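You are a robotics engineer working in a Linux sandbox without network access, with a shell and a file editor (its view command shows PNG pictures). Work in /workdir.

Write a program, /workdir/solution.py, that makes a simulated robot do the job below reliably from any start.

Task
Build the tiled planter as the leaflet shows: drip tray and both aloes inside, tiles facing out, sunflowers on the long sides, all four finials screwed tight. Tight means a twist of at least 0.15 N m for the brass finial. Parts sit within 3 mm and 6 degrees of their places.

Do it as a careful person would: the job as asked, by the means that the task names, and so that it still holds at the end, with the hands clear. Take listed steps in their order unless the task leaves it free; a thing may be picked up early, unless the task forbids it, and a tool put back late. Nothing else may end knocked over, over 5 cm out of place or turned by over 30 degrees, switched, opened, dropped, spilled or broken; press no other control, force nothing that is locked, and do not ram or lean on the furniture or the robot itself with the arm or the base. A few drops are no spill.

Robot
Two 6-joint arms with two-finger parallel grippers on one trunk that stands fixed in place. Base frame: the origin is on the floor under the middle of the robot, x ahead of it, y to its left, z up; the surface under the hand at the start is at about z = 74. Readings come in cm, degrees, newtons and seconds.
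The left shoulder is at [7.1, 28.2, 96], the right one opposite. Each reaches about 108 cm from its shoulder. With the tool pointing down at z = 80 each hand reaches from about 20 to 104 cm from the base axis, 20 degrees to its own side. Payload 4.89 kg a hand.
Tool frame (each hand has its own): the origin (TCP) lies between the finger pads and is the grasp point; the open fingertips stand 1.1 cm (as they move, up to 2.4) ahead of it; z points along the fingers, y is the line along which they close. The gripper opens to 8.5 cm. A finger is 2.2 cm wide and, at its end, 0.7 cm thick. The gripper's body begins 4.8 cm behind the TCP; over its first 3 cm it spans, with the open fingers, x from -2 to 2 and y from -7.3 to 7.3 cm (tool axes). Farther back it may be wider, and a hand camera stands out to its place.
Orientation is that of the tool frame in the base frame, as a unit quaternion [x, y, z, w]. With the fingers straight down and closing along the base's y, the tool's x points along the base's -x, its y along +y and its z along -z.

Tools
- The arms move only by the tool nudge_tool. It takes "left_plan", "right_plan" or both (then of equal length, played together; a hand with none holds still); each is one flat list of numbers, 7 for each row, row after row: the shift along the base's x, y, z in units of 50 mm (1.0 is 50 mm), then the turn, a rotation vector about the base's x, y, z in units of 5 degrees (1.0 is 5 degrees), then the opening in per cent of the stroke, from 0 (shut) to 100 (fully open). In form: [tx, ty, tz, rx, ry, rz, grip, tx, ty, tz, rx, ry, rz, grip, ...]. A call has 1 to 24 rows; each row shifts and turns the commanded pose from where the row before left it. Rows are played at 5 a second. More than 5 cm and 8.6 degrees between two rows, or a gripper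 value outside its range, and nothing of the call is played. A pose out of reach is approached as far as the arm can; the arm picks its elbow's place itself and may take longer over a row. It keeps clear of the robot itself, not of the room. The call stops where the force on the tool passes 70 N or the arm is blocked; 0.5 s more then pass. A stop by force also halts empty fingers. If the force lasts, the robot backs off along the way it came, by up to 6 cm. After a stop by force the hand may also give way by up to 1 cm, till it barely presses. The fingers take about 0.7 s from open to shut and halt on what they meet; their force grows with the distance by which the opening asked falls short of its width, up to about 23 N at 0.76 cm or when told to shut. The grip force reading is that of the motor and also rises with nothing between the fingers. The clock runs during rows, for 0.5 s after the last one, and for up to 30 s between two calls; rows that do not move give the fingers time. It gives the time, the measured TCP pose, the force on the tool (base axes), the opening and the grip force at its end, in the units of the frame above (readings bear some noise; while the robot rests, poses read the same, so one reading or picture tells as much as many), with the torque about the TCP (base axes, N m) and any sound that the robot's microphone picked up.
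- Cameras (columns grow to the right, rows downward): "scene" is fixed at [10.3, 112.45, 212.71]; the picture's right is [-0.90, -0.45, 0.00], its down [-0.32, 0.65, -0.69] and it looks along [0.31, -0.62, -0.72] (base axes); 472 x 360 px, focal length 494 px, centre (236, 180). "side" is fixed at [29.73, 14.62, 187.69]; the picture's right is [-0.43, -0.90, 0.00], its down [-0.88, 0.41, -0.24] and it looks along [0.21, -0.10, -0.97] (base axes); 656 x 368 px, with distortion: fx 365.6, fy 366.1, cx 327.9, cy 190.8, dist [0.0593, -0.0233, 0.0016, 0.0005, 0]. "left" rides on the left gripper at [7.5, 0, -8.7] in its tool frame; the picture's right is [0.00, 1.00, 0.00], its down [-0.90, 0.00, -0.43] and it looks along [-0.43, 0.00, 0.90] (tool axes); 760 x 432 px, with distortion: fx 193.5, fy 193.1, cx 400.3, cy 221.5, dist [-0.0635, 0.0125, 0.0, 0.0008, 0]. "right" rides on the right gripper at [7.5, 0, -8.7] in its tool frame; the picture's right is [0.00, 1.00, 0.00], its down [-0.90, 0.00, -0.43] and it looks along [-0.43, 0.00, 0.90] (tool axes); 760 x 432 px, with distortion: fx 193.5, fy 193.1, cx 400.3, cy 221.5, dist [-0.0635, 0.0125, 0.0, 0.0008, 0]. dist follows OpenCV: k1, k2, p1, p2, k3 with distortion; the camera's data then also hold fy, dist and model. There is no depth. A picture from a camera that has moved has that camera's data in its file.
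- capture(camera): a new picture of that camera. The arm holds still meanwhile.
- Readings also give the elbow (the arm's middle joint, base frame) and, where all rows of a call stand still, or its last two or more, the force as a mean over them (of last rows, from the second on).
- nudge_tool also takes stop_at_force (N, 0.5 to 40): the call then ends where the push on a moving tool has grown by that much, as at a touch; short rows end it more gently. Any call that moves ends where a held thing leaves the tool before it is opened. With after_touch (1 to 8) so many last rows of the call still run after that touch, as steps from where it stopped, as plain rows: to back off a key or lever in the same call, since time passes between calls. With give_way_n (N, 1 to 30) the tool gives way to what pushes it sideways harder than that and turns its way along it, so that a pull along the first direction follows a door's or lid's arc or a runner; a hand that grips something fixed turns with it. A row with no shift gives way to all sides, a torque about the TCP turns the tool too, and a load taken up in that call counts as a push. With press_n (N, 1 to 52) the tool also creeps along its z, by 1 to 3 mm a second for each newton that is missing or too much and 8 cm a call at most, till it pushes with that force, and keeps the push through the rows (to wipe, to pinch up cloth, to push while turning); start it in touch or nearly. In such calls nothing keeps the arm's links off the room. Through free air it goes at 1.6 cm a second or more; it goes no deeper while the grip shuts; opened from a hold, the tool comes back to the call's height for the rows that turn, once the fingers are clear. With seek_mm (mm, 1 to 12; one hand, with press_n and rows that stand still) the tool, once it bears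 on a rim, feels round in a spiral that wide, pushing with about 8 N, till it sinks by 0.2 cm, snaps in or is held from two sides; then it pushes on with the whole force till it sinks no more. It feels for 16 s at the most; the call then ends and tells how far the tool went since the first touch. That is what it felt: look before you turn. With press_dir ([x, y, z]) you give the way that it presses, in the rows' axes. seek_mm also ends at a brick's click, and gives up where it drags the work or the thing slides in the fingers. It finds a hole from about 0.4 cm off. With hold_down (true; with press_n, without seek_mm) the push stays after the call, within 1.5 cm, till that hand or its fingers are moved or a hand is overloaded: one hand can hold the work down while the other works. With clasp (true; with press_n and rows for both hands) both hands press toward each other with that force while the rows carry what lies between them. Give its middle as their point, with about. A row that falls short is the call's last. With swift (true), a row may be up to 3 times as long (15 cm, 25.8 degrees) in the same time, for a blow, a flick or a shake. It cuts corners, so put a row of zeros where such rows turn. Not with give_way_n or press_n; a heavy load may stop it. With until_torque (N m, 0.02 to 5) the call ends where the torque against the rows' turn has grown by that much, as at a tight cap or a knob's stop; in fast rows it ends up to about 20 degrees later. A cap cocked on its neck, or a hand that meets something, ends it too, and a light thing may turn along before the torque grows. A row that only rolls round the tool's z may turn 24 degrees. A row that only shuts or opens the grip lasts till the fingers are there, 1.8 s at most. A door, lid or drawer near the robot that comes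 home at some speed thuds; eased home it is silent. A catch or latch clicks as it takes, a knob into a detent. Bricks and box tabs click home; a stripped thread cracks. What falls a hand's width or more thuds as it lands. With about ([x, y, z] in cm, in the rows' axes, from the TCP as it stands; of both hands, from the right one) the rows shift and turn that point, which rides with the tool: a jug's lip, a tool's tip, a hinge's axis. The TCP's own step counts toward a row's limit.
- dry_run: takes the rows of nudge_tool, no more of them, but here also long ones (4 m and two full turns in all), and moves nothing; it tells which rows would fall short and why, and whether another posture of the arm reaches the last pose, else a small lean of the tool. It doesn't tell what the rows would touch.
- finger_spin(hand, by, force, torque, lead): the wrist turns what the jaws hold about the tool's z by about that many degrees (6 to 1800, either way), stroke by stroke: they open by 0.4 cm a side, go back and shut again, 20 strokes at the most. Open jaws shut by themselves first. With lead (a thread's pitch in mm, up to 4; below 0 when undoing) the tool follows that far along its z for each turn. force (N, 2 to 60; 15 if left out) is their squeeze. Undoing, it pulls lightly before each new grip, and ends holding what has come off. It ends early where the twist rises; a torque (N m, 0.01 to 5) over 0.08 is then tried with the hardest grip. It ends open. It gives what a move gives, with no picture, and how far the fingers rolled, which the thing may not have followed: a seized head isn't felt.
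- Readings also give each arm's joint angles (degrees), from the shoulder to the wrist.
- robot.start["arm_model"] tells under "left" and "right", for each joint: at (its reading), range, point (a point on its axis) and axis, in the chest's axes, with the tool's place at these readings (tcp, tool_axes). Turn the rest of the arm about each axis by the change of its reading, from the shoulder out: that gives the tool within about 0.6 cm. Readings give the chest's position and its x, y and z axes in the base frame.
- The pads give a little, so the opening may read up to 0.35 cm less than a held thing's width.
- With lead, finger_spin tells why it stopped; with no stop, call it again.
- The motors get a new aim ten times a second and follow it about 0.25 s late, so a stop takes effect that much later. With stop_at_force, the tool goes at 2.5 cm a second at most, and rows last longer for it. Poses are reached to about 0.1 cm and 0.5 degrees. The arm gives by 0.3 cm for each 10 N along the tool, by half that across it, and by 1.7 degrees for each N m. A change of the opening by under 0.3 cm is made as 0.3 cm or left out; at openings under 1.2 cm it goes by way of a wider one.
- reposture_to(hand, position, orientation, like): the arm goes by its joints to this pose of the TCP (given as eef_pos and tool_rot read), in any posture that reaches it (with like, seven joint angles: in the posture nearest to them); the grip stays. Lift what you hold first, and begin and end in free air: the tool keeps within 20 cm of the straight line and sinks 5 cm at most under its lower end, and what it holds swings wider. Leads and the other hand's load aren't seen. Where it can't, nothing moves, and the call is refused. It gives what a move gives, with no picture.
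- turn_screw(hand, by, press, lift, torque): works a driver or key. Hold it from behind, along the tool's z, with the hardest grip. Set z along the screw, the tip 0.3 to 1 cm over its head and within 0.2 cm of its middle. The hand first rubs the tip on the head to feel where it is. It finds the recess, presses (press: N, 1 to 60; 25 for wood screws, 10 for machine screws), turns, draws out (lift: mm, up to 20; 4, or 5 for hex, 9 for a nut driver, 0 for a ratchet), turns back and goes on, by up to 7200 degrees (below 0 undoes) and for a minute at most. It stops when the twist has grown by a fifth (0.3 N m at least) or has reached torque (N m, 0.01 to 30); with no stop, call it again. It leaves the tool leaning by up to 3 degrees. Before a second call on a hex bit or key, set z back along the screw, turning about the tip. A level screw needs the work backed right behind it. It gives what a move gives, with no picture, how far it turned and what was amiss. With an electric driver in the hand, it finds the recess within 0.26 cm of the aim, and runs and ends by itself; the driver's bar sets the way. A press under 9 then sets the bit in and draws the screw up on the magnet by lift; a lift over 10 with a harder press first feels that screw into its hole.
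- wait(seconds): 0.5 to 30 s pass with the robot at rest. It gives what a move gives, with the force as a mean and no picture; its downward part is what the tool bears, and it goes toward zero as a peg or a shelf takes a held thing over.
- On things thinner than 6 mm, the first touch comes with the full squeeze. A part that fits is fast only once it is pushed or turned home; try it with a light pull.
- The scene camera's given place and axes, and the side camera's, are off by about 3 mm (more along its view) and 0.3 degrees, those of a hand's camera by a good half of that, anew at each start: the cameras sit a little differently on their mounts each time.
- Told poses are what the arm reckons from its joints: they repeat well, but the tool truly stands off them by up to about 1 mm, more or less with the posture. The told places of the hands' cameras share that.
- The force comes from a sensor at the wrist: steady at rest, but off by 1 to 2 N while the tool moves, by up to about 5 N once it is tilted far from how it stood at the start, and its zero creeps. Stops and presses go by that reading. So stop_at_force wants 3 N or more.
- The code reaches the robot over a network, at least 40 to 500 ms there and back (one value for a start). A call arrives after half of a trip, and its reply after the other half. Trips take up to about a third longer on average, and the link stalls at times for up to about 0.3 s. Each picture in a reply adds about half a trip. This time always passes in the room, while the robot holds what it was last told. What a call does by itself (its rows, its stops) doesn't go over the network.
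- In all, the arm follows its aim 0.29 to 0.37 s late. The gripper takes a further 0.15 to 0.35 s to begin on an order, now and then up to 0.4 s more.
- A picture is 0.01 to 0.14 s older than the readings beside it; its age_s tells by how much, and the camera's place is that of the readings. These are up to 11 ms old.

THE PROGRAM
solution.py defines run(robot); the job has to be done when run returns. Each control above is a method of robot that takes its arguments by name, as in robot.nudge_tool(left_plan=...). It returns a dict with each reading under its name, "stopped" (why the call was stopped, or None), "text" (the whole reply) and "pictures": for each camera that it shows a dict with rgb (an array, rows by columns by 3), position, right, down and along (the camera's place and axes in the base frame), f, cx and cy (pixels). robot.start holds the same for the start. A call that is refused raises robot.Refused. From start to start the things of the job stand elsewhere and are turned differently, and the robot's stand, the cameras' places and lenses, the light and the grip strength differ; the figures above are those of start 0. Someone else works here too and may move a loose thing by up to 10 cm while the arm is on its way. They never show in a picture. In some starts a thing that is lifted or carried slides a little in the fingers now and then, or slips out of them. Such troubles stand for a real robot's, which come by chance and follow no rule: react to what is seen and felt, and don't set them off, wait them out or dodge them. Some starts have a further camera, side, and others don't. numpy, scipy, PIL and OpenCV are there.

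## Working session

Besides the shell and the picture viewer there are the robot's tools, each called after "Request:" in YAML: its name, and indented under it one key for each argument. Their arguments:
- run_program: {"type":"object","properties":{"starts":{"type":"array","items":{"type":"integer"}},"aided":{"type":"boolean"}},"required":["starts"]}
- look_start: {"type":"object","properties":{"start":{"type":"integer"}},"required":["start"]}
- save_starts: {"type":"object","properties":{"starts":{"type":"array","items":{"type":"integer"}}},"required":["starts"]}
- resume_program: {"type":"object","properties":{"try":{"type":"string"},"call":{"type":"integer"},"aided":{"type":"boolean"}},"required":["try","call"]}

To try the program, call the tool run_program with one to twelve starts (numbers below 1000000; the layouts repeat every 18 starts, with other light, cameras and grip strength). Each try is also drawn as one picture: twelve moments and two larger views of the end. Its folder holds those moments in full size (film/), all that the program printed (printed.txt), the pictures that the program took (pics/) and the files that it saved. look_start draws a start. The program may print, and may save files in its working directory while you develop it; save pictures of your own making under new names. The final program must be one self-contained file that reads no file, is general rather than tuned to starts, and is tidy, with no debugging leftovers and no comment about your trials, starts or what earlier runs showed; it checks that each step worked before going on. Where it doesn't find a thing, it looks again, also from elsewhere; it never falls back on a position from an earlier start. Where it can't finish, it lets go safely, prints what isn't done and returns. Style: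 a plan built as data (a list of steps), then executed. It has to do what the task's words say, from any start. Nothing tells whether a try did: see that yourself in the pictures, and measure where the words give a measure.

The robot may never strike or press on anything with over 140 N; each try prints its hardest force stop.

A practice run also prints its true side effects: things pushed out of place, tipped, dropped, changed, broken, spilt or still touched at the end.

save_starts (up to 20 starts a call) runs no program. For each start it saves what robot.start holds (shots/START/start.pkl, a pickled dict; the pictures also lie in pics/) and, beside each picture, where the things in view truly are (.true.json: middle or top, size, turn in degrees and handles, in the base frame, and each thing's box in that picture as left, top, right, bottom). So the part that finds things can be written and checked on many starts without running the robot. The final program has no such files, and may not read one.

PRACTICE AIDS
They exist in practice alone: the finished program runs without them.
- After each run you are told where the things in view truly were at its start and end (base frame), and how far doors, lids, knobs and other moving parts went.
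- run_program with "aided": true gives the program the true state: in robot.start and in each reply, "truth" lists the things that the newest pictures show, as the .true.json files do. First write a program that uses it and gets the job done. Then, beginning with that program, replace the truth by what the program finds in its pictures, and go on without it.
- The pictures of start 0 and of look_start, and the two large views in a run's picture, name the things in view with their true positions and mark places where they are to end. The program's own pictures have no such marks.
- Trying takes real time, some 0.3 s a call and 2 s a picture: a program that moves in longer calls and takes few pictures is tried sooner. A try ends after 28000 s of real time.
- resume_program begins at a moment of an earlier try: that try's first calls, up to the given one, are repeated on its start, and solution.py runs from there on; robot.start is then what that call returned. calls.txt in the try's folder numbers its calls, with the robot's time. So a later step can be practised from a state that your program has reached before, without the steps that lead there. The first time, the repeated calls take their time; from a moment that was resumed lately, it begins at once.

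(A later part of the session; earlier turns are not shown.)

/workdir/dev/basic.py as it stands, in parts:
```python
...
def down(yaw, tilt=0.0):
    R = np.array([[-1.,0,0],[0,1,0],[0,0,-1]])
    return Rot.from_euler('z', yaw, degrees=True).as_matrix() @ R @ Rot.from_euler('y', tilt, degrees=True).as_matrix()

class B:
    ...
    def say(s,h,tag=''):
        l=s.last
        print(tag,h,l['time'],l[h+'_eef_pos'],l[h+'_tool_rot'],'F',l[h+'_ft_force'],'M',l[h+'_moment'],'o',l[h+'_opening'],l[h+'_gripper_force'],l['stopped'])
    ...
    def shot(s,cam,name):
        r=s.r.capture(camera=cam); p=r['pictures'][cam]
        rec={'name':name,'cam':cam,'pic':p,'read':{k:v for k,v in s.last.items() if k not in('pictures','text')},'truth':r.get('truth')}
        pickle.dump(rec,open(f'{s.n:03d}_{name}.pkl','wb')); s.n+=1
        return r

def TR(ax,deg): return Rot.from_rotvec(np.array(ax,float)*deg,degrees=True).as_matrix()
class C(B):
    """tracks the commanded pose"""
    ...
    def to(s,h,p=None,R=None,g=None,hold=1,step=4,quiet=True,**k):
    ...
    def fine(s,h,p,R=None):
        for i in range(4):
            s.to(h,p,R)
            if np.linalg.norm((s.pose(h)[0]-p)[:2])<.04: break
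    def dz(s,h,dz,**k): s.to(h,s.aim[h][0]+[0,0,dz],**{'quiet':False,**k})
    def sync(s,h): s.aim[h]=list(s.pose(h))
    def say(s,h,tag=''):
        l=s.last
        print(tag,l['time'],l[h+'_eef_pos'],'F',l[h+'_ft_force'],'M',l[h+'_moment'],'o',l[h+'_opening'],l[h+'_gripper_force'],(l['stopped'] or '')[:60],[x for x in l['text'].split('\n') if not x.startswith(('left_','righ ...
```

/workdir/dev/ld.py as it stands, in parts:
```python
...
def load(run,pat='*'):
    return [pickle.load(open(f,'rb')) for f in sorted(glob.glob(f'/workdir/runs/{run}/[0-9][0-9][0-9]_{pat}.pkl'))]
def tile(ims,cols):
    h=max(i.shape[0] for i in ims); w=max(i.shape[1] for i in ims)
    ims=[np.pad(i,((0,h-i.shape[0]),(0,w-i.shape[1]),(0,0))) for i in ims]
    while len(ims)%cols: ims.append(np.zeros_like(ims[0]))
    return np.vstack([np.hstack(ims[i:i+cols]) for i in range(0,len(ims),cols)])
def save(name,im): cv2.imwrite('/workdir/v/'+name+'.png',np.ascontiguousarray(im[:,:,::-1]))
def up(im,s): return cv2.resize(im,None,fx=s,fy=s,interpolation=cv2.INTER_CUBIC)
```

```bash
cd /workdir && cat dev/basic.py dev/ld.py dev/dim.py dev/t1.py dev/t2.py solution.py
```

```text
import numpy as np, time, os, sys, pickle
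from scipy.spatial.transform import Rotation as Rot
import cv2

def down(yaw, tilt=0.0):
    R = np.array([[-1.,0,0],[0,1,0],[0,0,-1]])
    return Rot.from_euler('z', yaw, degrees=True).as_matrix() @ R @ Rot.from_euler('y', tilt, degrees=True).as_matrix()

class B:
    def __init__(s, r):
        s.r=r; s.last=r.start; s.n=0; s.g={'left':100,'right':100}; s.shots=[]
    def pose(s,h):
        return np.array(s.last[h+'_eef_pos']), Rot.from_quat(s.last[h+'_tool_rot']).as_matrix()
    def say(s,h,tag=''):
        l=s.last
        print(tag,h,l['time'],l[h+'_eef_pos'],l[h+'_tool_rot'],'F',l[h+'_ft_force'],'M',l[h+'_moment'],'o',l[h+'_opening'],l[h+'_gripper_force'],l['stopped'])
    def go(s,h,p,R=None,g=None,hold=0,step=4,quiet=True,**k):
        if g is not None: s.g[h]=g
        p0,R0=s.pose(h)
        if R is None: R=R0
        d=np.array(p)-p0; w=Rot.from_matrix(R@R0.T).as_rotvec(degrees=True)
        n=int(max(1,np.ceil(np.linalg.norm(d)/step),np.ceil(np.linalg.norm(w)/8)))
        rows=[list(d/n/5)+list(w/n/5)+[s.g[h]]]*n+[[0]*6+[s.g[h]]]*hold
        while rows:
            s.last=s.r.nudge_tool(**{h+'_plan':[float(x) for r in rows[:24] for x in r]},**k); rows=rows[24:]
            if s.last['stopped']: break
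        if not quiet or s.last['stopped']: s.say(h,'go')
    def rel(s,h,d,n=1,hold=0,g=None,w=(0,0,0),**k):
        if g is not None: s.g[h]=g
        rows=[list(np.array(d)/n/5)+list(np.array(w)/n/5)+[s.g[h]]]*n+[[0]*6+[s.g[h]]]*hold
        s.last=s.r.nudge_tool(**{h+'_plan':[float(x) for r in rows for x in r]},**k); s.say(h,'rel%s'%(list(d),))
    def grip(s,h,g,hold=1): s.rel(h,(0,0,0),g=g,hold=hold)
    def wait(s,h,t=0.5):
        s.last=s.r.wait(seconds=t); s.say(h,'wait')
    def shot(s,cam,name):
        r=s.r.capture(camera=cam); p=r['pictures'][cam]
        rec={'name':name,'cam':cam,'pic':p,'read':{k:v for k,v in s.last.items() if k not in('pictures','text')},'truth':r.get('truth')}
        pickle.dump(rec,open(f'{s.n:03d}_{name}.pkl','wb')); s.n+=1
        return r

def TR(ax,deg): return Rot.from_rotvec(np.array(ax,float)*deg,degrees=True).as_matrix()
class C(B):
    """tracks the commanded pose"""
    def __init__(s,r):
        B.__init__(s,r); s.aim={h:list(s.pose(h)) for h in('left','right')}
    def to(s,h,p=None,R=None,g=None,hold=1,step=4,quiet=True,**k):
        if g is not None: s.g[h]=g
        p0,R0=s.aim[h]; R=R0 if R is None else R; p=p0 if p is None else np.array(p,float)
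        d=p-p0; w=Rot.from_matrix(R@R0.T).as_rotvec(degrees=True)
        n=int(max(1,np.ceil(np.linalg.norm(d)/step),np.ceil(np.linalg.norm(w)/8)))
        rows=[list(d/n/5)+list(w/n/5)+[s.g[h]]]*n+[[0]*6+[s.g[h]]]*hold
        while rows:
            s.last=s.r.nudge_tool(**{h+'_plan':[float(x) for r in rows[:24] for x in r]},**k); rows=rows[24:]
            if s.last['stopped']: break
        pm,Rm=s.pose(h)
        if s.last['stopped'] or k.get('press_n'): s.aim[h]=[pm,R]
        elif np.linalg.norm(pm-p)<.25 and np.linalg.norm(s.last[h+'_ft_force'])<8: s.aim[h]=[p+.35*(pm-p),R]
        else: s.aim[h]=[p,R]
        if not quiet or s.last['stopped']: s.say(h,'to%s'%np.round(p,2))
    def fine(s,h,p,R=None):
        for i in range(4):
            s.to(h,p,R)
            if np.linalg.norm((s.pose(h)[0]-p)[:2])<.04: break
    def dz(s,h,dz,**k): s.to(h,s.aim[h][0]+[0,0,dz],**{'quiet':False,**k})
    def sync(s,h): s.aim[h]=list(s.pose(h))
    def say(s,h,tag=''):
        l=s.last
        print(tag,l['time'],l[h+'_eef_pos'],'F',l[h+'_ft_force'],'M',l[h+'_moment'],'o',l[h+'_opening'],l[h+'_gripper_force'],(l['stopped'] or '')[:60],[x for x in l['text'].split('\n') if not x.startswith(('left_','right_','chest','time','stop','left joints','right joints'))])
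import pickle,glob,numpy as np,cv2
def load(run,pat='*'):
    return [pickle.load(open(f,'rb')) for f in sorted(glob.glob(f'/workdir/runs/{run}/[0-9][0-9][0-9]_{pat}.pkl'))]
def tile(ims,cols):
    h=max(i.shape[0] for i in ims); w=max(i.shape[1] for i in ims)
    ims=[np.pad(i,((0,h-i.shape[0]),(0,w-i.shape[1]),(0,0))) for i in ims]
    while len(ims)%cols: ims.append(np.zeros_like(ims[0]))
    return np.vstack([np.hstack(ims[i:i+cols]) for i in range(0,len(ims),cols)])
def save(name,im): cv2.imwrite('/workdir/v/'+name+'.png',np.ascontiguousarray(im[:,:,::-1]))
def up(im,s): return cv2.resize(im,None,fx=s,fy=s,interpolation=cv2.INTER_CUBIC)
import sys,time; sys.path.insert(0,'/workdir/dev')
from ld import *
exec(open('/workdir/src/10_geometry.py').read()); exec(open('/workdir/src/30_vision.py').read())
def tool(r,h=None):
    h=h or r['cam']; T=shift(*r['read'][h+'_eef_pos']); T[:3,:3]=Rotation.from_quat(r['read'][h+'_tool_rot']).as_matrix(); return T
def gscreen(T,o=8.5):
    s=[box(span(1.1),sorted((k*o/2,k*(o/2+1.3))),(-2.7,1.2),False) for k in(-1,1)]+[box(span(2),sorted((k*3,k*7.5)),(-9,-2.4),False) for k in (-1,1)]+[box(span(2),span(4),(-9,-4.7),False)]
    return Body(Shape(s),T)
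def views(run,pat,mount=None): return [View(r['pic'],mount,[gscreen(tool(r))]) for r in load(run,pat)]
def draw(v,bodies,S=4,pad=15,others=()):
    tr=[Trace(b,v,2,[o for o in others if o is not b]) for b in bodies]; px=np.vstack([t.pixels for t in tr])
    if not len(px): return np.zeros((8,8,3),np.uint8)
    lo=np.maximum(px.min(0)-pad,0).astype(int); hi=(px.max(0)+pad).astype(int)
    im=up(v.rgb[lo[1]:hi[1],lo[0]:hi[0]],S)
    for p in px: cv2.circle(im,tuple(np.round(((p-lo+.5)*S-.5)*8).astype(int)),6,(0,255,255),-1,cv2.LINE_AA,3)
    return im
def ortho(v,T,wx,wy,res,grid=1.0,gamma=1):
    a=np.arange(wx[0],wx[1],res); b=np.arange(wy[1],wy[0],-res)
    P=apply(T,np.stack(np.broadcast_arrays(a[None,:],b[:,None],0),-1)); uv=v.project(P).astype(np.float32)
    im=cv2.remap(v.rgb,uv,None,cv2.INTER_CUBIC); im=((im/255.)**gamma*255).astype(np.uint8)
    for x in np.arange(np.ceil(wx[0]/grid)*grid,wx[1],grid):
        for y in np.arange(np.ceil(wy[0]/grid)*grid,wy[1],grid):
            cv2.circle(im,(int(round((x-wx[0])/res)),int(round((wy[1]-y)/res))),1,(255,0,0) if abs(x)<1e-6 or abs(y)<1e-6 else (0,255,255),-1)
    return im
def fitdims(make,dims,body,vs,free,spread,others=(),rounds=3,mount=False):
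    """Gauss-Newton on dimensions: every edge point is matched between slightly different shapes"""
    dims=dict(dims)
    for it in range(rounds):
        body.shape=make(**dims)
        fr=[Freedom([body],'pose',spread)]+([Freedom(vs,'mount',[.2,.2,.2,.2,.2,.2])] if mount else [])
        f=Fit([(body,v) for v in vs],fr,others,reach=(4,2) if it==0 else (2,2))
        tr=[Trace(body,v,3 if it==0 else 2,others) for v in vs]; f.traces=tr
        J=[f._moved(f.values+0.01*r)/0.01 for r in np.eye(len(f.values))]; f._set(f.values)
        for k in free:
            s2=make(**{**dims,k:dims[k]+0.004}); col=[]
            from scipy.spatial import cKDTree
            tree=cKDTree(np.c_[s2.points])
            for t in tr:
                p0=t.points; t.points=s2.points[tree.query(p0)[1]] if len(p0) else p0; col.append(np.clip(t.moved()/0.004,-60,60)*0.3); t.points=p0
            J.append(np.concatenate(col))
        J=np.stack(J,1); off,st,w=(np.concatenate([getattr(t,n) for t in tr]) for n in('offsets','strengths','weights')); x=np.zeros(J.shape[1])
        for blur in np.geomspace(1.3 if it==0 else .8,.6,12):
            sh=st*np.exp(-.5*((off-(J@x)[:,None])/blur)**2); sh=sh/(sh.sum(1,keepdims=True)+.25)*w[:,None]
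            N=J.T@(J*sh.sum(1)[:,None])+np.eye(len(x)); x=np.linalg.solve(N,J.T@(sh*off).sum(1))
        n=len(f.values); f._set(f.values+x[:n])
        for k,d in zip(free,x[n:]): dims[k]+=0.3*d
    body.shape=make(**dims)
    print('score %.3f'%f.score,{k:round(float(v),3) for k,v in dims.items()},'pose',np.round(body.pose[:3,3],3),round(yaw_of(body.pose),2))
    return dims
from dim import *
import inspect
D=lambda f:{k:p.default for k,p in inspect.signature(f).parameters.items()}
def post(w=1.2,g=.5,c=.65,b=.35,h=8.2):
    s=[box(span(c),span(c),(0,h))]+[box(sorted((i*g,i*w)),sorted((j*g,j*w)),(0,h)) for i in(-1,1) for j in(-1,1)]
    return Shape(s,[(np.array([[b,b,h],[-b,b,h],[-b,-b,h],[b,-b,h]]),UP)])
def base(px=9.15,py=4.57,top=1.8,sl=3.25,sw=.93,sh=.5,r=.25,hc=12.3,hm=10.7,ax=10.67,ay=6.1,bx=11.45,by=6.9,bz=1.0,b0=.5):
    s=[box(span(ax),span(ay),(top-.3,top)),box(span(bx),span(by),(b0,bz))]
    for k in(-1,1):
        s+=[box(span(sl,j*px/2),span(sw,k*py),(top,top+sh)) for j in(-1,1)]+[box(span(sw,k*px),span(sl),(top,top+sh))]
        s+=[turned([(r,top),(r,hc if j else hm)],j*px,k*py,12) for j in(-1,0,1)]
    return Shape(s)
if __name__=='__main__':
    vs=views('003_start0','base*'); vp=views('003_start0','post')
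    b=Body(base(),placed(68.58,-2.98,74,-90)); 
    d=D(base); d=fitdims(base,d,b,vs,[k for k in d if k!='hc'],[.3,.3,0,0,0,1],mount=True,rounds=4)
    M=vs[0].mount; print(M[:3,3],rotation_vector(M)); np.save('mount0.npy',M)
    for v in vp: v.mount=M
    for xy,yaw in(((57.1,29.1),50),((56,37.3),-89)):
        p=Body(post(),placed(*xy,74,yaw)); fitdims(post,D(post),p,vp,['w','g','c','b'],[.3,.3,.3,0,0,2])
    v=vs[12]; v.mount=M
    ims=[ortho(v,placed(68.58-6.9,-2.98,74,-90)@turn(x=90),(-13,-5),(-1,4),.012,.5,.7), ortho(vs[10],placed(68.58,-2.98-9.15,74+10,0)@turn(x=90),(-7,-2),(-1,3),.012,.5,.8)]
    vf=views('003_start0','fin',M)
    save('a',tile(ims,2))
    save('b',tile([ortho(v,placed(52,1,75.3,-90),(-9,9),(-6,3),.02) for v in (vf[0],vf[2],vf[3],vs[8])],2))
from dim import *
from t1 import D
M=np.load('mount0.npy')
def tray(lx=7.95,ly=3.25,h=1.3,t=.22,a=2.05,b=7.2,rt=.15,rh=1.0,fw=1.5,ft=.15,fh=3.4):
    s=[box(span(lx),sorted((k*ly,k*(ly-t))),(0,h)) for k in(-1,1)]+[box(sorted((k*lx,k*(lx-t))),span(ly-t),(0,h)) for k in(-1,1)]
    s+=[box(span(rt,x),span(ly-t),(.15,rh)) for x in(-a,a,-b,b)]+[box(span(ft),span(fw),(.15,fh)),box(span(lx-t),span(ly-t),(0,.15),False)]
    return Shape(s)
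def aloe(r0=2.0,r1=2.55,r2=2.78,h=6.4,hb=5.2,ri=2.3):
    return Shape([turned([(r0,0),(r1,hb)]),turned([(r2,hb),(r2,h)]),turned([(.5,h),(2,10.5),(1.3,12.8)],drawn=False,sides=8)],[(ring(ri,h),UP)])
def tilef(w=3.8,t=.35,h=7.6): return Shape([box(span(w),span(t),(0,h))])
def fin(r0=1.0,f=.3,a=.55,b=1.6,rc=1.28,rd=1.05,r1=.92,r2=.52,L=3.3):
    return Shape([turned([(r0,0),(r0,f)],sides=16),turned([(.7,f),(.7,a)],drawn=False,sides=8),turned([(rc,a),(rc,b)],sides=16),turned([(rd,b),(r1,2.3),(r2,2.95),(.08,L)],sides=16)])
def frame(lx=10.6,ly=5.85,wy=3.25,c=1.1,wx=7.85,ex=10.3,h=1.0,r=.35,px=9.15,py=4.573):
    s=[box(span(lx),sorted((k*wy,k*ly)),(0,h)) for k in(-1,1)]+[box(sorted((k*wx,k*ex)),span(wy),(0,h)) for k in(-1,1)]+[box(span(c),span(wy),(0,h))]
    return Shape(s,[(ring(r,h,j*px,k*py,12),UP) for j in(-1,0,1) for k in(-1,1)])
if __name__=='__main__':
    vt=views('003_start0','tile',M); vy=views('003_start0','tray',M); va=views('003_start0','aloe',M); vf=views('003_start0','fin',M)+[views('003_start0','base*',M)[i] for i in (8,12)]
    b=Body(tray(),placed(62.7,-29.3,74,-88)); d=D(tray); fitdims(tray,d,b,vy+va,list(d),[.3,.3,.05,0,0,2],rounds=4); ims=[draw(vy[4],[b],3),draw(vy[1],[b],4)]
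    b=Body(aloe(),placed(51.7,-31.4,74,0)); d=D(aloe); fitdims(aloe,d,b,va+vy,list(d),[.3,.3,.05,0,0,0],rounds=6); ims+=[draw(va[1],[b],4),draw(vy[4],[b],4)]
    ts=[Body(tilef(),placed(55+3.98*i,16.9+.42*i,74.8,-84)) for i in range(6)]
    for b in ts[:4]:
        fitdims(tilef,D(tilef),b,vt,['w','t'],[.3,.3,.2,1,1,2],others=[o for o in ts if o is not b]); print(np.round(b.pose[:3,2],3))
    for p,yaw in(((49.35,1-5.9),-90),((52.9+1.1,2.0-1.3),-25)):
        b=Body(fin(),placed(*p,75.25,yaw+180)@turn(y=90)); 
        Fit([(b,v) for v in vf],[Freedom([b],'pose',[.1,.5,.5,10,0,0])],reach=(9,5,3))
        d=D(fin); fitdims(fin,d,b,vf,list(d),[.1,.3,.3,3,0,0],rounds=5); ims+=[draw(vf[0],[b],6),draw(vf[3],[b],8)]
    r=pickle.load(open('/workdir/runs/002_start0/frame1.pkl','rb')); fv=[View(r['pictures']['right'])]
    T=placed(79.7,-40.3,74,-68)@shift(2.0,-2.3,0)@turn(z=-4.5)
    b=Body(frame(),T); d=D(frame); fitdims(frame,d,b,fv,[k for k in d if k not in('px','py')],[.3,.3,.3,0,0,2],rounds=5); ims+=[draw(fv[0],[b],2)]
    save('a',tile([i[:450,:600] for i in ims],3))
import sys; sys.path.insert(0,'/workdir/dev')
from basic import *
def run(robot):
    b=C(robot); h='right'; BX,BY=68.585,-2.985
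    b.to('left',[60,40,105])
    print('TRAY')
    b.to(h,[62.72,-29.27,88],down(2),g=22); b.dz(h,-10.3); b.to(h,g=0,hold=2,quiet=False); b.shot(h,'tray_held'); b.dz(h,13); b.shot(h,'tray_held')
    b.fine(h,[BX,BY,90.7],down(0)); b.shot(h,'tray_over'); b.dz(h,-10); b.dz(h,-2,step=.2,stop_at_force=4); b.to(h,g=20,quiet=False); b.dz(h,14); b.shot(h,'tray_in')
    for (x,y),by in(((53.42,-13.0),4.6),((51.75,-31.4),-4.6)):
        print('ALOE')
        b.to(h,[x,y,95],down(90),g=90); b.dz(h,-10); b.dz(h,-4.2,step=.3,stop_at_force=3); b.shot(h,'aloe_open'); b.to(h,g=0,hold=2,quiet=False); b.dz(h,3); b.shot(h,'aloe_held'); b.shot('side','aloe_held'); b.dz(h,14)
        b.fine(h,[BX,BY+by,97.8]); b.shot(h,'aloe_over'); b.dz(h,-13); b.dz(h,-3,step=.2,stop_at_force=4); b.to(h,g=80,quiet=False); b.dz(h,14); b.shot(h,'aloe_in')
    b.to(h,[62,-32,102],down(0)); h='left'
    posts=[((57.155,29.156),50.4),((56.034,37.39),-89.7),((69.46,32.17),118),((82.36,28.17),-57),((48.86,29.67),71),((72.66,27.17),154)]
    rods=[(-1,1),(1,1),(-1,0),(1,0),(-1,-1),(1,-1)]
    for ((x,y),yaw),(i,j) in zip(posts,rods):
        print('POST'); yaw=(yaw+45)%90-45
        b.to(h,[x,y,88],down(yaw),g=48); b.fine(h,[x,y,82.4]); b.to(h,g=0,hold=2,quiet=False); b.dz(h,16); b.shot(h,'post_held')
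        b.to(h,[BX+i*4.573,BY+j*9.15,98.4],down(0)); b.fine(h,[BX+i*4.573,BY+j*9.15,95.1]); b.shot(h,'post_over'); b.dz(h,-11.2,step=.5,stop_at_force=4)
        if b.pose(h)[0][2]>93:
            b.to(h,hold=3,press_n=8,seek_mm=3,quiet=False); b.dz(h,-10,step=.5,stop_at_force=4)
        b.to(h,g=45,quiet=False); b.dz(h,14)
    b.shot(h,'posts_in')
    walls={0:((-4.573,4.575),0),2:((-4.573,-4.575),0),3:((4.573,4.575),180),5:((4.573,-4.575),180),1:((0,9.15),-90),4:((0,-9.15),90)}
    for i,((x,y),rot) in walls.items():
        print('TILE'); p=[55.12+3.978*i,16.885+.428*i]; y0=96.15 if rot in(180,90) else -83.85
        if rot in(180,90): y0=-83.85
        if rot==-90: y0=96.15
        b.to(h,[*p,92],down(0),g=25); b.to(h,[*p,88],down(y0)); b.fine(h,[*p,82.9]); b.to(h,g=0,hold=2,quiet=False); b.dz(h,15); b.shot(h,'tile_held')
        b.to(h,[*p,97.9],down((y0+y0-6.15+rot)/2)); b.to(h,[BX+x,BY+y,97.9],down(y0-6.15+rot)); b.fine(h,[BX+x,BY+y,92.7]); b.shot(h,'tile_over'); b.dz(h,-9,step=.5,stop_at_force=4)
        if b.pose(h)[0][2]>90:
            b.to(h,hold=3,press_n=8,seek_mm=3,quiet=False); b.dz(h,-8,step=.5,stop_at_force=4)
        b.to(h,g=22,quiet=False); b.dz(h,12)
    b.to(h,[BX,BY,96],down(0)); b.shot(h,'tiles_in'); b.to(h,[60,35,102])
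    h='right'
    b.to(h,[78.3,-43.07,90],down(17.4),g=45); b.shot(h,'frame'); b.to(h,[78.3,-43.07,82]); b.shot(h,'frame'); b.fine(h,[78.3,-43.07,76.45]); b.to(h,g=0,hold=2,quiet=False); b.shot(h,'frame_held'); b.dz(h,17); b.shot(h,'frame_held')
    b.to(h,[BX,BY,93.4],down(0)); b.fine(h,[BX,BY,89.3]); b.shot(h,'frame_over'); b.dz(h,-3.2,step=.3,stop_at_force=4)
    if b.pose(h)[0][2]>87.5:
        b.to(h,hold=3,press_n=8,seek_mm=3,quiet=False); b.dz(h,-3,step=.5,stop_at_force=4)
    b.to(h,g=40,quiet=False); b.dz(h,10); b.shot(h,'frame_in'); b.to(h,[62,-32,102],down(0))
```

View /workdir/start0/pics/000_scene.png

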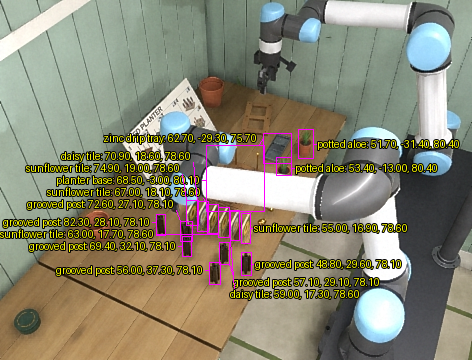

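View /workdir/start0/pics/000_side.png

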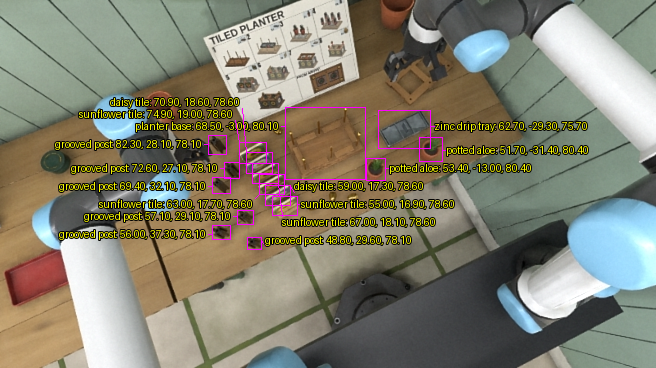

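```bash
cd /workdir && ls runs/005_start0 | head -80; tail -30 runs/005_start0/printed.txt; ls shots/0 shots/0/pics; cat shots/0/pics/*side*.true.json | head -c 2500
```

```text
000_tray_held.pkl
001_tray_held.pkl
002_tray_over.pkl
003_tray_in.pkl
004_aloe_open.pkl
005_aloe_held.pkl
006_aloe_held.pkl
007_aloe_over.pkl
008_aloe_in.pkl
009_aloe_open.pkl
010_aloe_held.pkl
011_aloe_held.pkl
012_aloe_over.pkl
013_aloe_in.pkl
014_post_held.pkl
015_post_over.pkl
016_post_held.pkl
017_post_over.pkl
018_post_held.pkl
019_post_over.pkl
020_post_held.pkl
021_post_over.pkl
022_post_held.pkl
023_post_over.pkl
024_post_held.pkl
025_post_over.pkl
026_posts_in.pkl
027_tile_held.pkl
028_tile_over.pkl
029_tile_held.pkl
030_tile_over.pkl
031_tile_held.pkl
032_tile_over.pkl
033_tile_held.pkl
034_tile_over.pkl
035_tile_held.pkl
036_tile_over.pkl
037_tile_held.pkl
038_tile_over.pkl
039_tiles_in.pkl
040_frame.pkl
041_frame.pkl
042_frame_held.pkl
043_frame_held.pkl
044_frame_over.pkl
045_frame_in.pkl
calls.txt
film
film.png
pics
printed.txt
solution.py
to[73.14  1.59 83.7 ] 334.3 [73.18, 1.59, 85.67] F [0.2, 0.2, 0.3] M [-0.04, 0.01, 0.02] o 0.68 23.3 stopped in row 16 (left hand): the force on the tool changed []
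to[73.18  1.59 85.67] 336.1 [73.18, 1.58, 85.69] F [0.2, 0.0, 0.4] M [-0.02, 0.0, 0.02] o 1.81 0.1  []
to[73.18  1.59 97.68] 337.8 [73.17, 1.55, 97.67] F [-0.3, 0.3, 0.0] M [-0.06, -0.06, 0.0] o 1.84 0.2  []
TILE
to[75.01 19.04 82.91] 351.6 [75.01, 19.06, 82.91] F [-0.7, 0.1, -0.2] M [-0.05, -0.06, -0.01] o 0.68 23.0  []
to[75.01 19.05 97.91] 353.5 [75.05, 19.04, 97.89] F [-0.8, 0.3, -1.0] M [-0.03, -0.13, 0.0] o 0.68 22.6  []
to[73.16 -7.56 83.69] 366.0 [73.2, -7.6, 85.59] F [0.2, -0.1, -0.7] M [0.0, 0.01, 0.02] o 0.68 23.6 stopped in row 17 (left hand): the force on the tool changed []
to[73.2  -7.6  85.59] 367.6 [73.2, -7.6, 85.61] F [0.0, 0.2, 0.6] M [-0.05, -0.02, 0.01] o 1.81 0.0  []
to[73.2 -7.6 97.6] 369.3 [73.17, -7.59, 97.65] F [-0.8, -0.1, -0.2] M [0.0, -0.12, -0.02] o 1.84 0.1  []
TILE
to[59.11 17.29 82.92] 383.3 [59.12, 17.26, 82.95] F [-1.2, 0.0, -0.1] M [-0.02, -0.13, 0.01] o 0.68 22.9  []
to[59.11 17.28 97.93] 385.2 [59.13, 17.3, 97.95] F [-0.7, 0.3, -1.2] M [-0.06, -0.12, -0.03] o 0.68 22.8  []
to[68.57  6.17 83.69] 399.9 [68.63, 6.14, 85.6] F [-0.2, 0.6, 1.2] M [-0.1, -0.03, -0.02] o 0.68 23.2 stopped in row 17 (left hand): the force on the tool changed []
to[68.63  6.14 85.6 ] 401.6 [68.63, 6.14, 85.62] F [-0.3, 0.1, 0.4] M [0.0, -0.06, -0.01] o 1.81 0.1  []
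to[68.63  6.14 97.61] 403.2 [68.61, 6.14, 97.61] F [-0.2, -0.1, -0.1] M [-0.01, -0.05, 0.01] o 1.84 0.1  []
TILE
to[71.02 18.6  82.91] 411.7 [71.01, 18.6, 82.92] F [-0.8, 0.1, 0.4] M [-0.02, -0.11, 0.03] o 0.68 23.0  []
to[71.02 18.6  97.91] 413.5 [71.0, 18.6, 97.92] F [-0.9, 0.1, -0.9] M [-0.03, -0.15, -0.02] o 0.68 23.3  []
to[ 68.59 -12.14  83.68] 421.8 [68.62, -12.17, 92.0] F [-1.0, 0.3, -1.4] M [-0.02, -0.05, -0.01] o 0.68 23.2 stopped in row 4 (left hand): the force on the tool changed  []
to[ 68.62 -12.17  92.  ] 428.0 [68.63, -12.28, 85.41] F [-0.7, 0.1, 0.7] M [0.0, -0.02, 0.01] o 0.68 23.1 stopped in row 4 (left hand): it sank and bears again, or is ['the left tool went since the first touch: [0.07, -0.09, -6.56]']
to[ 68.63 -12.28  77.41] 429.2 [68.61, -12.29, 85.38] F [-0.4, -0.4, -0.1] M [0.04, -0.04, 0.02] o 0.68 22.8 stopped in row 2 (left hand): the force on the tool changed  []
to[ 68.61 -12.29  85.38] 430.8 [68.61, -12.29, 85.41] F [-0.5, -0.4, 0.6] M [0.01, -0.09, -0.01] o 1.81 0.1  []
to[ 68.61 -12.29  97.39] 432.4 [68.63, -12.29, 97.44] F [-0.7, 0.3, -0.5] M [-0.07, -0.11, -0.02] o 1.84 0.0  []
to[ 78.31 -43.08  76.45] 449.2 [78.33, -43.11, 76.45] F [0.7, -0.8, -0.2] M [0.03, 0.02, 0.01] o 2.19 23.0  []
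to[ 78.32 -43.09  93.45] 451.5 [78.27, -43.1, 93.48] F [0.5, 0.0, -2.1] M [-0.01, 0.07, 0.0] o 2.19 23.1  []
to[68.58 -3.   86.11] 462.2 [68.58, -3.04, 88.46] F [0.9, -0.1, -0.7] M [-0.01, 0.11, 0.0] o 2.24 22.5 stopped in row 5 (right hand): the force on the tool changed []
to[68.58 -3.04 88.46] 465.9 [68.7, -3.07, 86.91] F [0.6, 0.8, -0.2] M [-0.05, 0.07, -0.01] o 2.19 23.2 stopped in row 4 (right hand): it sank and bears again, or i ['the right tool went since the first touch: [0.09, -0.07, -1.06]']
to[68.7  -3.07 83.91] 467.1 [68.72, -3.06, 86.91] F [0.4, 0.0, 0.9] M [0.0, 0.1, 0.0] o 2.19 23.3 stopped in row 2 (right hand): the force on the tool changed []
to[68.72 -3.06 86.91] 468.8 [68.72, -3.05, 86.92] F [0.8, -0.1, 0.3] M [0.01, 0.14, 0.0] o 3.43 0.1  []
to[68.72 -3.06 96.91] 470.5 [68.72, -3.07, 96.89] F [0.3, -0.3, -0.7] M [0.04, 0.05, -0.01] o 3.43 0.0  []
shots/0:
pics
start.pkl

shots/0/pics:
000_left.json
000_left.png
000_left.true.json
000_right.json
000_right.png
000_right.true.json
000_scene.json
000_scene.png
000_scene.true.json
000_side.json
000_side.png
000_side.true.json
{"time_s": 0.0, "things": [{"name": "planter base", "centre": [68.5, -3.0, 80.1], "size": [22.9, 13.8, 12.3], "yaw": -90.0, "tilt": 0, "foot_top_z": [74.0, 86.3], "box": [285, 107, 365, 179]}, {"name": "grooved post", "centre": [69.4, 32.1, 78.1], "size": [2.4, 2.4, 8.2], "yaw": 118.0, "tilt": 0, "foot_top_z": [74.0, 82.2], "box": [212, 177, 230, 193]}, {"name": "grooved post", "centre": [57.1, 29.1, 78.1], "size": [2.4, 2.4, 8.2], "yaw": 50.0, "tilt": 0, "foot_top_z": [74.0, 82.2], "box": [237, 210, 253, 224]}, {"name": "grooved post", "centre": [82.3, 28.1, 78.1], "size": [2.4, 2.4, 8.2], "yaw": -57.0, "tilt": 0, "foot_top_z": [74.0, 82.2], "box": [208, 135, 226, 154]}, {"name": "grooved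 post", "centre": [56.0, 37.3, 78.1], "size": [2.4, 2.4, 8.2], "yaw": -89.0, "tilt": 0, "foot_top_z": [74.0, 82.2], "box": [212, 225, 230, 239]}, {"name": "grooved post", "centre": [48.8, 29.6, 78.1], "size": [2.4, 2.4, 8.2], "yaw": 71.0, "tilt": 0, "foot_top_z": [74.0, 82.2], "box": [247, 237, 261, 249]}, {"name": "grooved post", "centre": [72.6, 27.1, 78.1], "size": [2.4, 2.4, 8.2], "yaw": 154.0, "tilt": 0, "foot_top_z": [74.0, 82.2], "box": [224, 162, 239, 178]}, {"name": "sunflower tile", "centre": [55.0, 16.9, 78.6], "size": [7.6, 0.7, 7.6], "yaw": -84.0, "tilt": 0, "foot_top_z": [74.8, 82.4], "box": [272, 196, 297, 215]}, {"name": "sunflower tile", "centre": [63.0, 17.7, 78.6], "size": [7.6, 0.7, 7.6], "yaw": -84.0, "tilt": 0, "foot_top_z": [74.8, 82.4], "box": [259, 174, 284, 194]}, {"name": "sunflower tile", "centre": [67.0, 18.1, 78.6], "size": [7.6, 0.7, 7.6], "yaw": -84.0, "tilt": 0, "foot_top_z": [74.8, 82.4], "box": [252, 163, 278, 183]}, {"name": "sunflower tile", "centre": [74.9, 19.0, 78.6], "size": [7.6, 0.7, 7.6], "yaw": -84.0, "tilt": 0, "foot_top_z": [74.8, 82.4], "box": [239, 142, 266, 163]}, {"name": "daisy tile", "centre": [59.0, 17.3, 78.6], "size": [7.6, 0.7, 7.6], "yaw": -84.0, "tilt": 0, "foot_top_z": [74.8, 82.4], "box": [265, 185, 290, 205]}, {"name": "daisy tile", "centre": [70.9, 18.6, 78.6], "size": [7.6, 0.7, 7.6], "yaw": -84.0, "tilt": 0, "foot_top_z": [74.8, 82.4], "box": [246, 152, 272, 173]}, {"name": "zinc drip tray", "centre": [62.7, -29.3, 75.7], "size": [15.9, 6.5, 3.4], "yaw": -88.0, "tilt": 0, "foot_top_z": [74.0, 77.4], "box": [378, 110, 430, 148]}, {"name": "potted aloe", "centre": [51.7, -31.4, 80.4], "size": [5.6, 5.5, 12.8], "yaw": -41.0, "tilt": 0, "foot_top_z": [74.0, 86.8], "box": [419, 137, 442, 161]}, {"name": "potted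 a
```

```bash
cd /workdir && cat > solution.py <<'E'
import sys; sys.path.insert(0,'/workdir/dev')
from basic import *
def run(robot):
    b=C(robot); h='right'; BX,BY=68.65,-3.03
    c=np.array([49.19,-4.78+1.05,75.22])
    # tool x = +y side up (camera on top when leaning over +y?) 
    def ori(lean):  # lean>0: hand on the +y side; camera toward -y
        return TR([1,0,0],-lean)@down(90)
    R=ori(55); print(R.round(2)); z=R[:,2]
    p=c-2.05*z
    b.to(h,[52,-10,92],down(90),g=50); b.shot(h,'fin_look')
    b.to(h,p+[0,0,10],R); b.shot(h,'fin_look'); b.fine(h,p+[0,0,3]); b.dz(h,-3,step=.4,stop_at_force=4); b.shot(h,'fin_open'); b.to(h,g=0,hold=2,quiet=False); b.shot(h,'fin_held'); b.dz(h,8); b.shot(h,'fin_held')
    R2=ori(-35); z2=R2[:,2]; c2=np.array([50,-22,74+1.05]); p2=c2-2.05*z2
    b.to(h,p2+[0,0,8],R2,quiet=False); b.shot(h,'fin_turned'); b.dz(h,-7); b.dz(h,-1.6,step=.2,stop_at_force=3); b.shot(h,'fin_down'); b.to(h,g=50,hold=2,quiet=False); b.to(h,b.aim[h][0]-8*z2); b.shot(h,'fin_stands')
    b.to(h,[50,-22,86],down(0)); b.shot(h,'fin_stands'); b.fine(h,[50,-22,76.75]); b.shot(h,'fin_stands'); b.to(h,g=0,hold=2,quiet=False); b.dz(h,18); b.shot(h,'fin_top_held')
    b.to(h,[BX-4.573,BY-9.15,94.75]); b.fine(h,[BX-4.573,BY-9.15,89.6]); b.shot(h,'fin_over'); b.dz(h,-2,step=.15,stop_at_force=3); b.shot(h,'fin_touch')
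    b.to(h,hold=3,press_n=6,seek_mm=3,quiet=False); b.shot(h,'fin_seek'); b.to(h,g=45,hold=2,quiet=False); b.dz(h,4); b.shot(h,'fin_left'); b.dz(h,-4)
E
cat runs/005_start0/calls.txt | tail -3
```

```text
267 470.5 s nudge_tool
268 470.7 s capture
269 473.5 s nudge_tool
```

Request:
resume_program:
  try: "005_start0"
  call: 269

```text
start 0: the program ran to its end; ended at 533 s after 43 calls; force stops 0; side effects: none; picture: runs/006_start0/film.png
truly, at the start (base frame, cm): planter base middle [68.5, -3.0, 80.1], turned -90.0 degrees; grooved post middle [69.4, 32.1, 78.1], turned 118.0 degrees; grooved post middle [57.1, 29.1, 78.1], turned 50.0 degrees; grooved post middle [82.3, 28.1, 78.1], turned -57.0 degrees; grooved post middle [56.0, 37.3, 78.1], turned -89.0 degrees; grooved post middle [48.8, 29.6, 78.1], turned 71.0 degrees; grooved post middle [72.6, 27.1, 78.1], turned 154.0 degrees; sunflower tile middle [55.0, 16.9, 78.6], turned -84.0 degrees; sunflower tile middle [63.0, 17.7, 78.6], turned -84.0 degrees; sunflower tile middle [67.0, 18.1, 78.6], turned -84.0 degrees; sunflower tile middle [74.9, 19.0, 78.6], turned -84.0 degrees; daisy tile middle [59.0, 17.3, 78.6], turned -84.0 degrees; daisy tile middle [70.9, 18.6, 78.6], turned -84.0 degrees; zinc drip tray middle [62.7, -29.3, 75.7], turned -88.0 degrees; potted aloe middle [51.7, -31.4, 80.4], turned -41.0 degrees; potted aloe middle [53.4, -13.0, 80.4], turned 91.0 degrees
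truly, at the end (base frame, cm): planter base middle [68.5, -3.0, 80.1], turned -90.0 degrees; grooved post middle [64.0, -3.1, 79.9], turned 90.0 degrees; grooved post middle [64.0, 6.1, 79.9], turned 90.0 degrees; grooved post middle [73.2, -3.0, 79.9], turned -87.0 degrees; grooved post middle [73.1, 6.1, 79.9], turned -90.0 degrees; grooved post middle [64.0, -12.1, 79.9], turned 90.0 degrees; grooved post middle [73.2, -12.1, 79.9], turned 180.0 degrees; sunflower tile middle [64.0, 1.5, 80.1], turned -90.0 degrees; sunflower tile middle [64.1, -7.6, 80.1], turned -90.0 degrees; sunflower tile middle [73.2, 1.5, 80.1], turned 90.0 degrees; sunflower tile middle [73.2, -7.5, 80.1], turned 90.0 degrees; daisy tile middle [68.6, 6.1, 80.1], turned -180.0 degrees; daisy tile middle [68.7, -12.1, 80.1], turned 0.0 degrees; zinc drip tray middle [68.6, -3.0, 77.5], turned -90.0 degrees; potted aloe middle [68.4, -7.6, 82.6], turned -38.0 degrees; potted aloe middle [68.6, 1.6, 82.6], turned 90.0 degrees
[[-0.   -1.    0.  ]
 [-0.57  0.   -0.82]
 [ 0.82 -0.   -0.57]]
to[49.19 -2.05 76.37] 484.0 [49.21, -2.06, 76.3] F [1.7, -1.6, -2.3] M [-0.22, 0.16, -0.17] o 4.24 0.0  []
to[49.19 -2.06 76.35] 486.2 [49.2, -2.06, 76.31] F [2.0, -1.3, -2.0] M [-0.23, 0.2, -0.23] o 2.48 23.2  []
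to[49.2  -2.06 84.33] 487.9 [49.22, -2.07, 84.27] F [1.9, -1.6, -4.5] M [-0.38, 0.19, -0.2] o 2.48 23.2  []
to[ 50.   -23.18  84.73] 491.7 [50.03, -23.2, 84.62] F [-0.4, 0.9, 1.0] M [-0.23, -0.05, 0.02] o 2.48 23.1  []
to[ 50.01 -23.18  77.69] 493.5 [50.03, -23.18, 77.68] F [-0.4, 0.5, 1.2] M [-0.21, -0.06, 0.01] o 2.48 23.0  []
to[ 50.02 -23.18  76.09] 495.5 [50.07, -23.17, 76.77] F [-0.5, 0.6, 1.7] M [-0.19, -0.07, 0.02] o 2.48 22.2 stopped in row 7 (right hand): the force on the tool changed []
to[ 50.07 -23.17  76.77] 497.6 [50.07, -23.17, 76.77] F [-0.5, 0.6, 1.8] M [-0.2, -0.07, 0.02] o 4.24 0.0  []
to[ 49.98 -22.    76.73] 510.7 [50.02, -21.99, 76.72] F [0.1, 0.5, 0.6] M [-0.07, 0.04, 0.0] o 2.48 22.9  []
to[ 50.   -22.    94.73] 512.8 [49.95, -22.01, 94.78] F [0.1, 0.4, -1.1] M [-0.07, 0.02, -0.01] o 2.48 22.4  []
to[ 64.09 -12.16  87.6 ] 522.7 [64.06, -12.15, 88.99] F [0.4, 0.3, 0.7] M [-0.03, 0.07, 0.0] o 2.48 22.6 stopped in row 8 (right hand): the force on the tool changed []
to[ 64.06 -12.15  88.99] 527.6 [63.93, -12.21, 88.47] F [2.0, -0.6, 0.5] M [0.1, 0.27, 0.02] o 2.48 22.4 stopped in row 4 (right hand): it sank and bears again, or i ['the right tool went since the first touch: [-0.12, -0.05, -0.52]']
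to[ 63.93 -12.21  88.47] 529.7 [63.93, -12.21, 88.47] F [1.3, -0.4, 0.2] M [0.06, 0.2, 0.01] o 3.83 0.0  []
to[ 63.93 -12.21  92.47] 531.0 [63.93, -12.22, 92.47] F [1.8, 0.1, -0.1] M [-0.02, 0.26, -0.01] o 3.83 0.0  []
to[ 63.93 -12.21  88.47] 532.5 [63.94, -12.19, 88.47] F [1.0, 0.2, 0.6] M [-0.05, 0.15, 0.0] o 3.81 0.1  []
```

```bash
cd /workdir/dev && python3 -c "
from ld import *
rs=load('006_start0')
print([r['name'] for r in rs])
ims=[up(r['pic']['rgb'][170:400,280:520],1.5) for r in rs]
save('a',tile(ims[1:],4))
"; tail -5 ../runs/006_start0/calls.txt
```

```text
['fin_look', 'fin_look', 'fin_open', 'fin_held', 'fin_held', 'fin_turned', 'fin_down', 'fin_stands', 'fin_stands', 'fin_stands', 'fin_top_held', 'fin_over', 'fin_touch', 'fin_seek', 'fin_left']
308 527.8 s capture
309 529.7 s nudge_tool
310 531.0 s nudge_tool
311 531.2 s capture
312 532.5 s nudge_tool
```

View /workdir/v/a.png

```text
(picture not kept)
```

```bash
cd /workdir
cat > solution.py <<'E'
import sys; sys.path.insert(0,'/workdir/dev')
from basic import *
def run(robot):
    b=C(robot); h='right'
    b.g[h]=45
    b.to(h,g=0,hold=2,quiet=False)
    for k in range(6):
        b.last=robot.finger_spin(hand=h,by=720,lead=1.0,torque=0.22,force=15); b.say(h,'spin'); print(b.last['text']); b.sync(h); b.shot(h,'spin')
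        if b.last['stopped']: break
    b.g[h]=45; b.dz(h,5); b.shot(h,'after')
E
```

```text
(no output)
```

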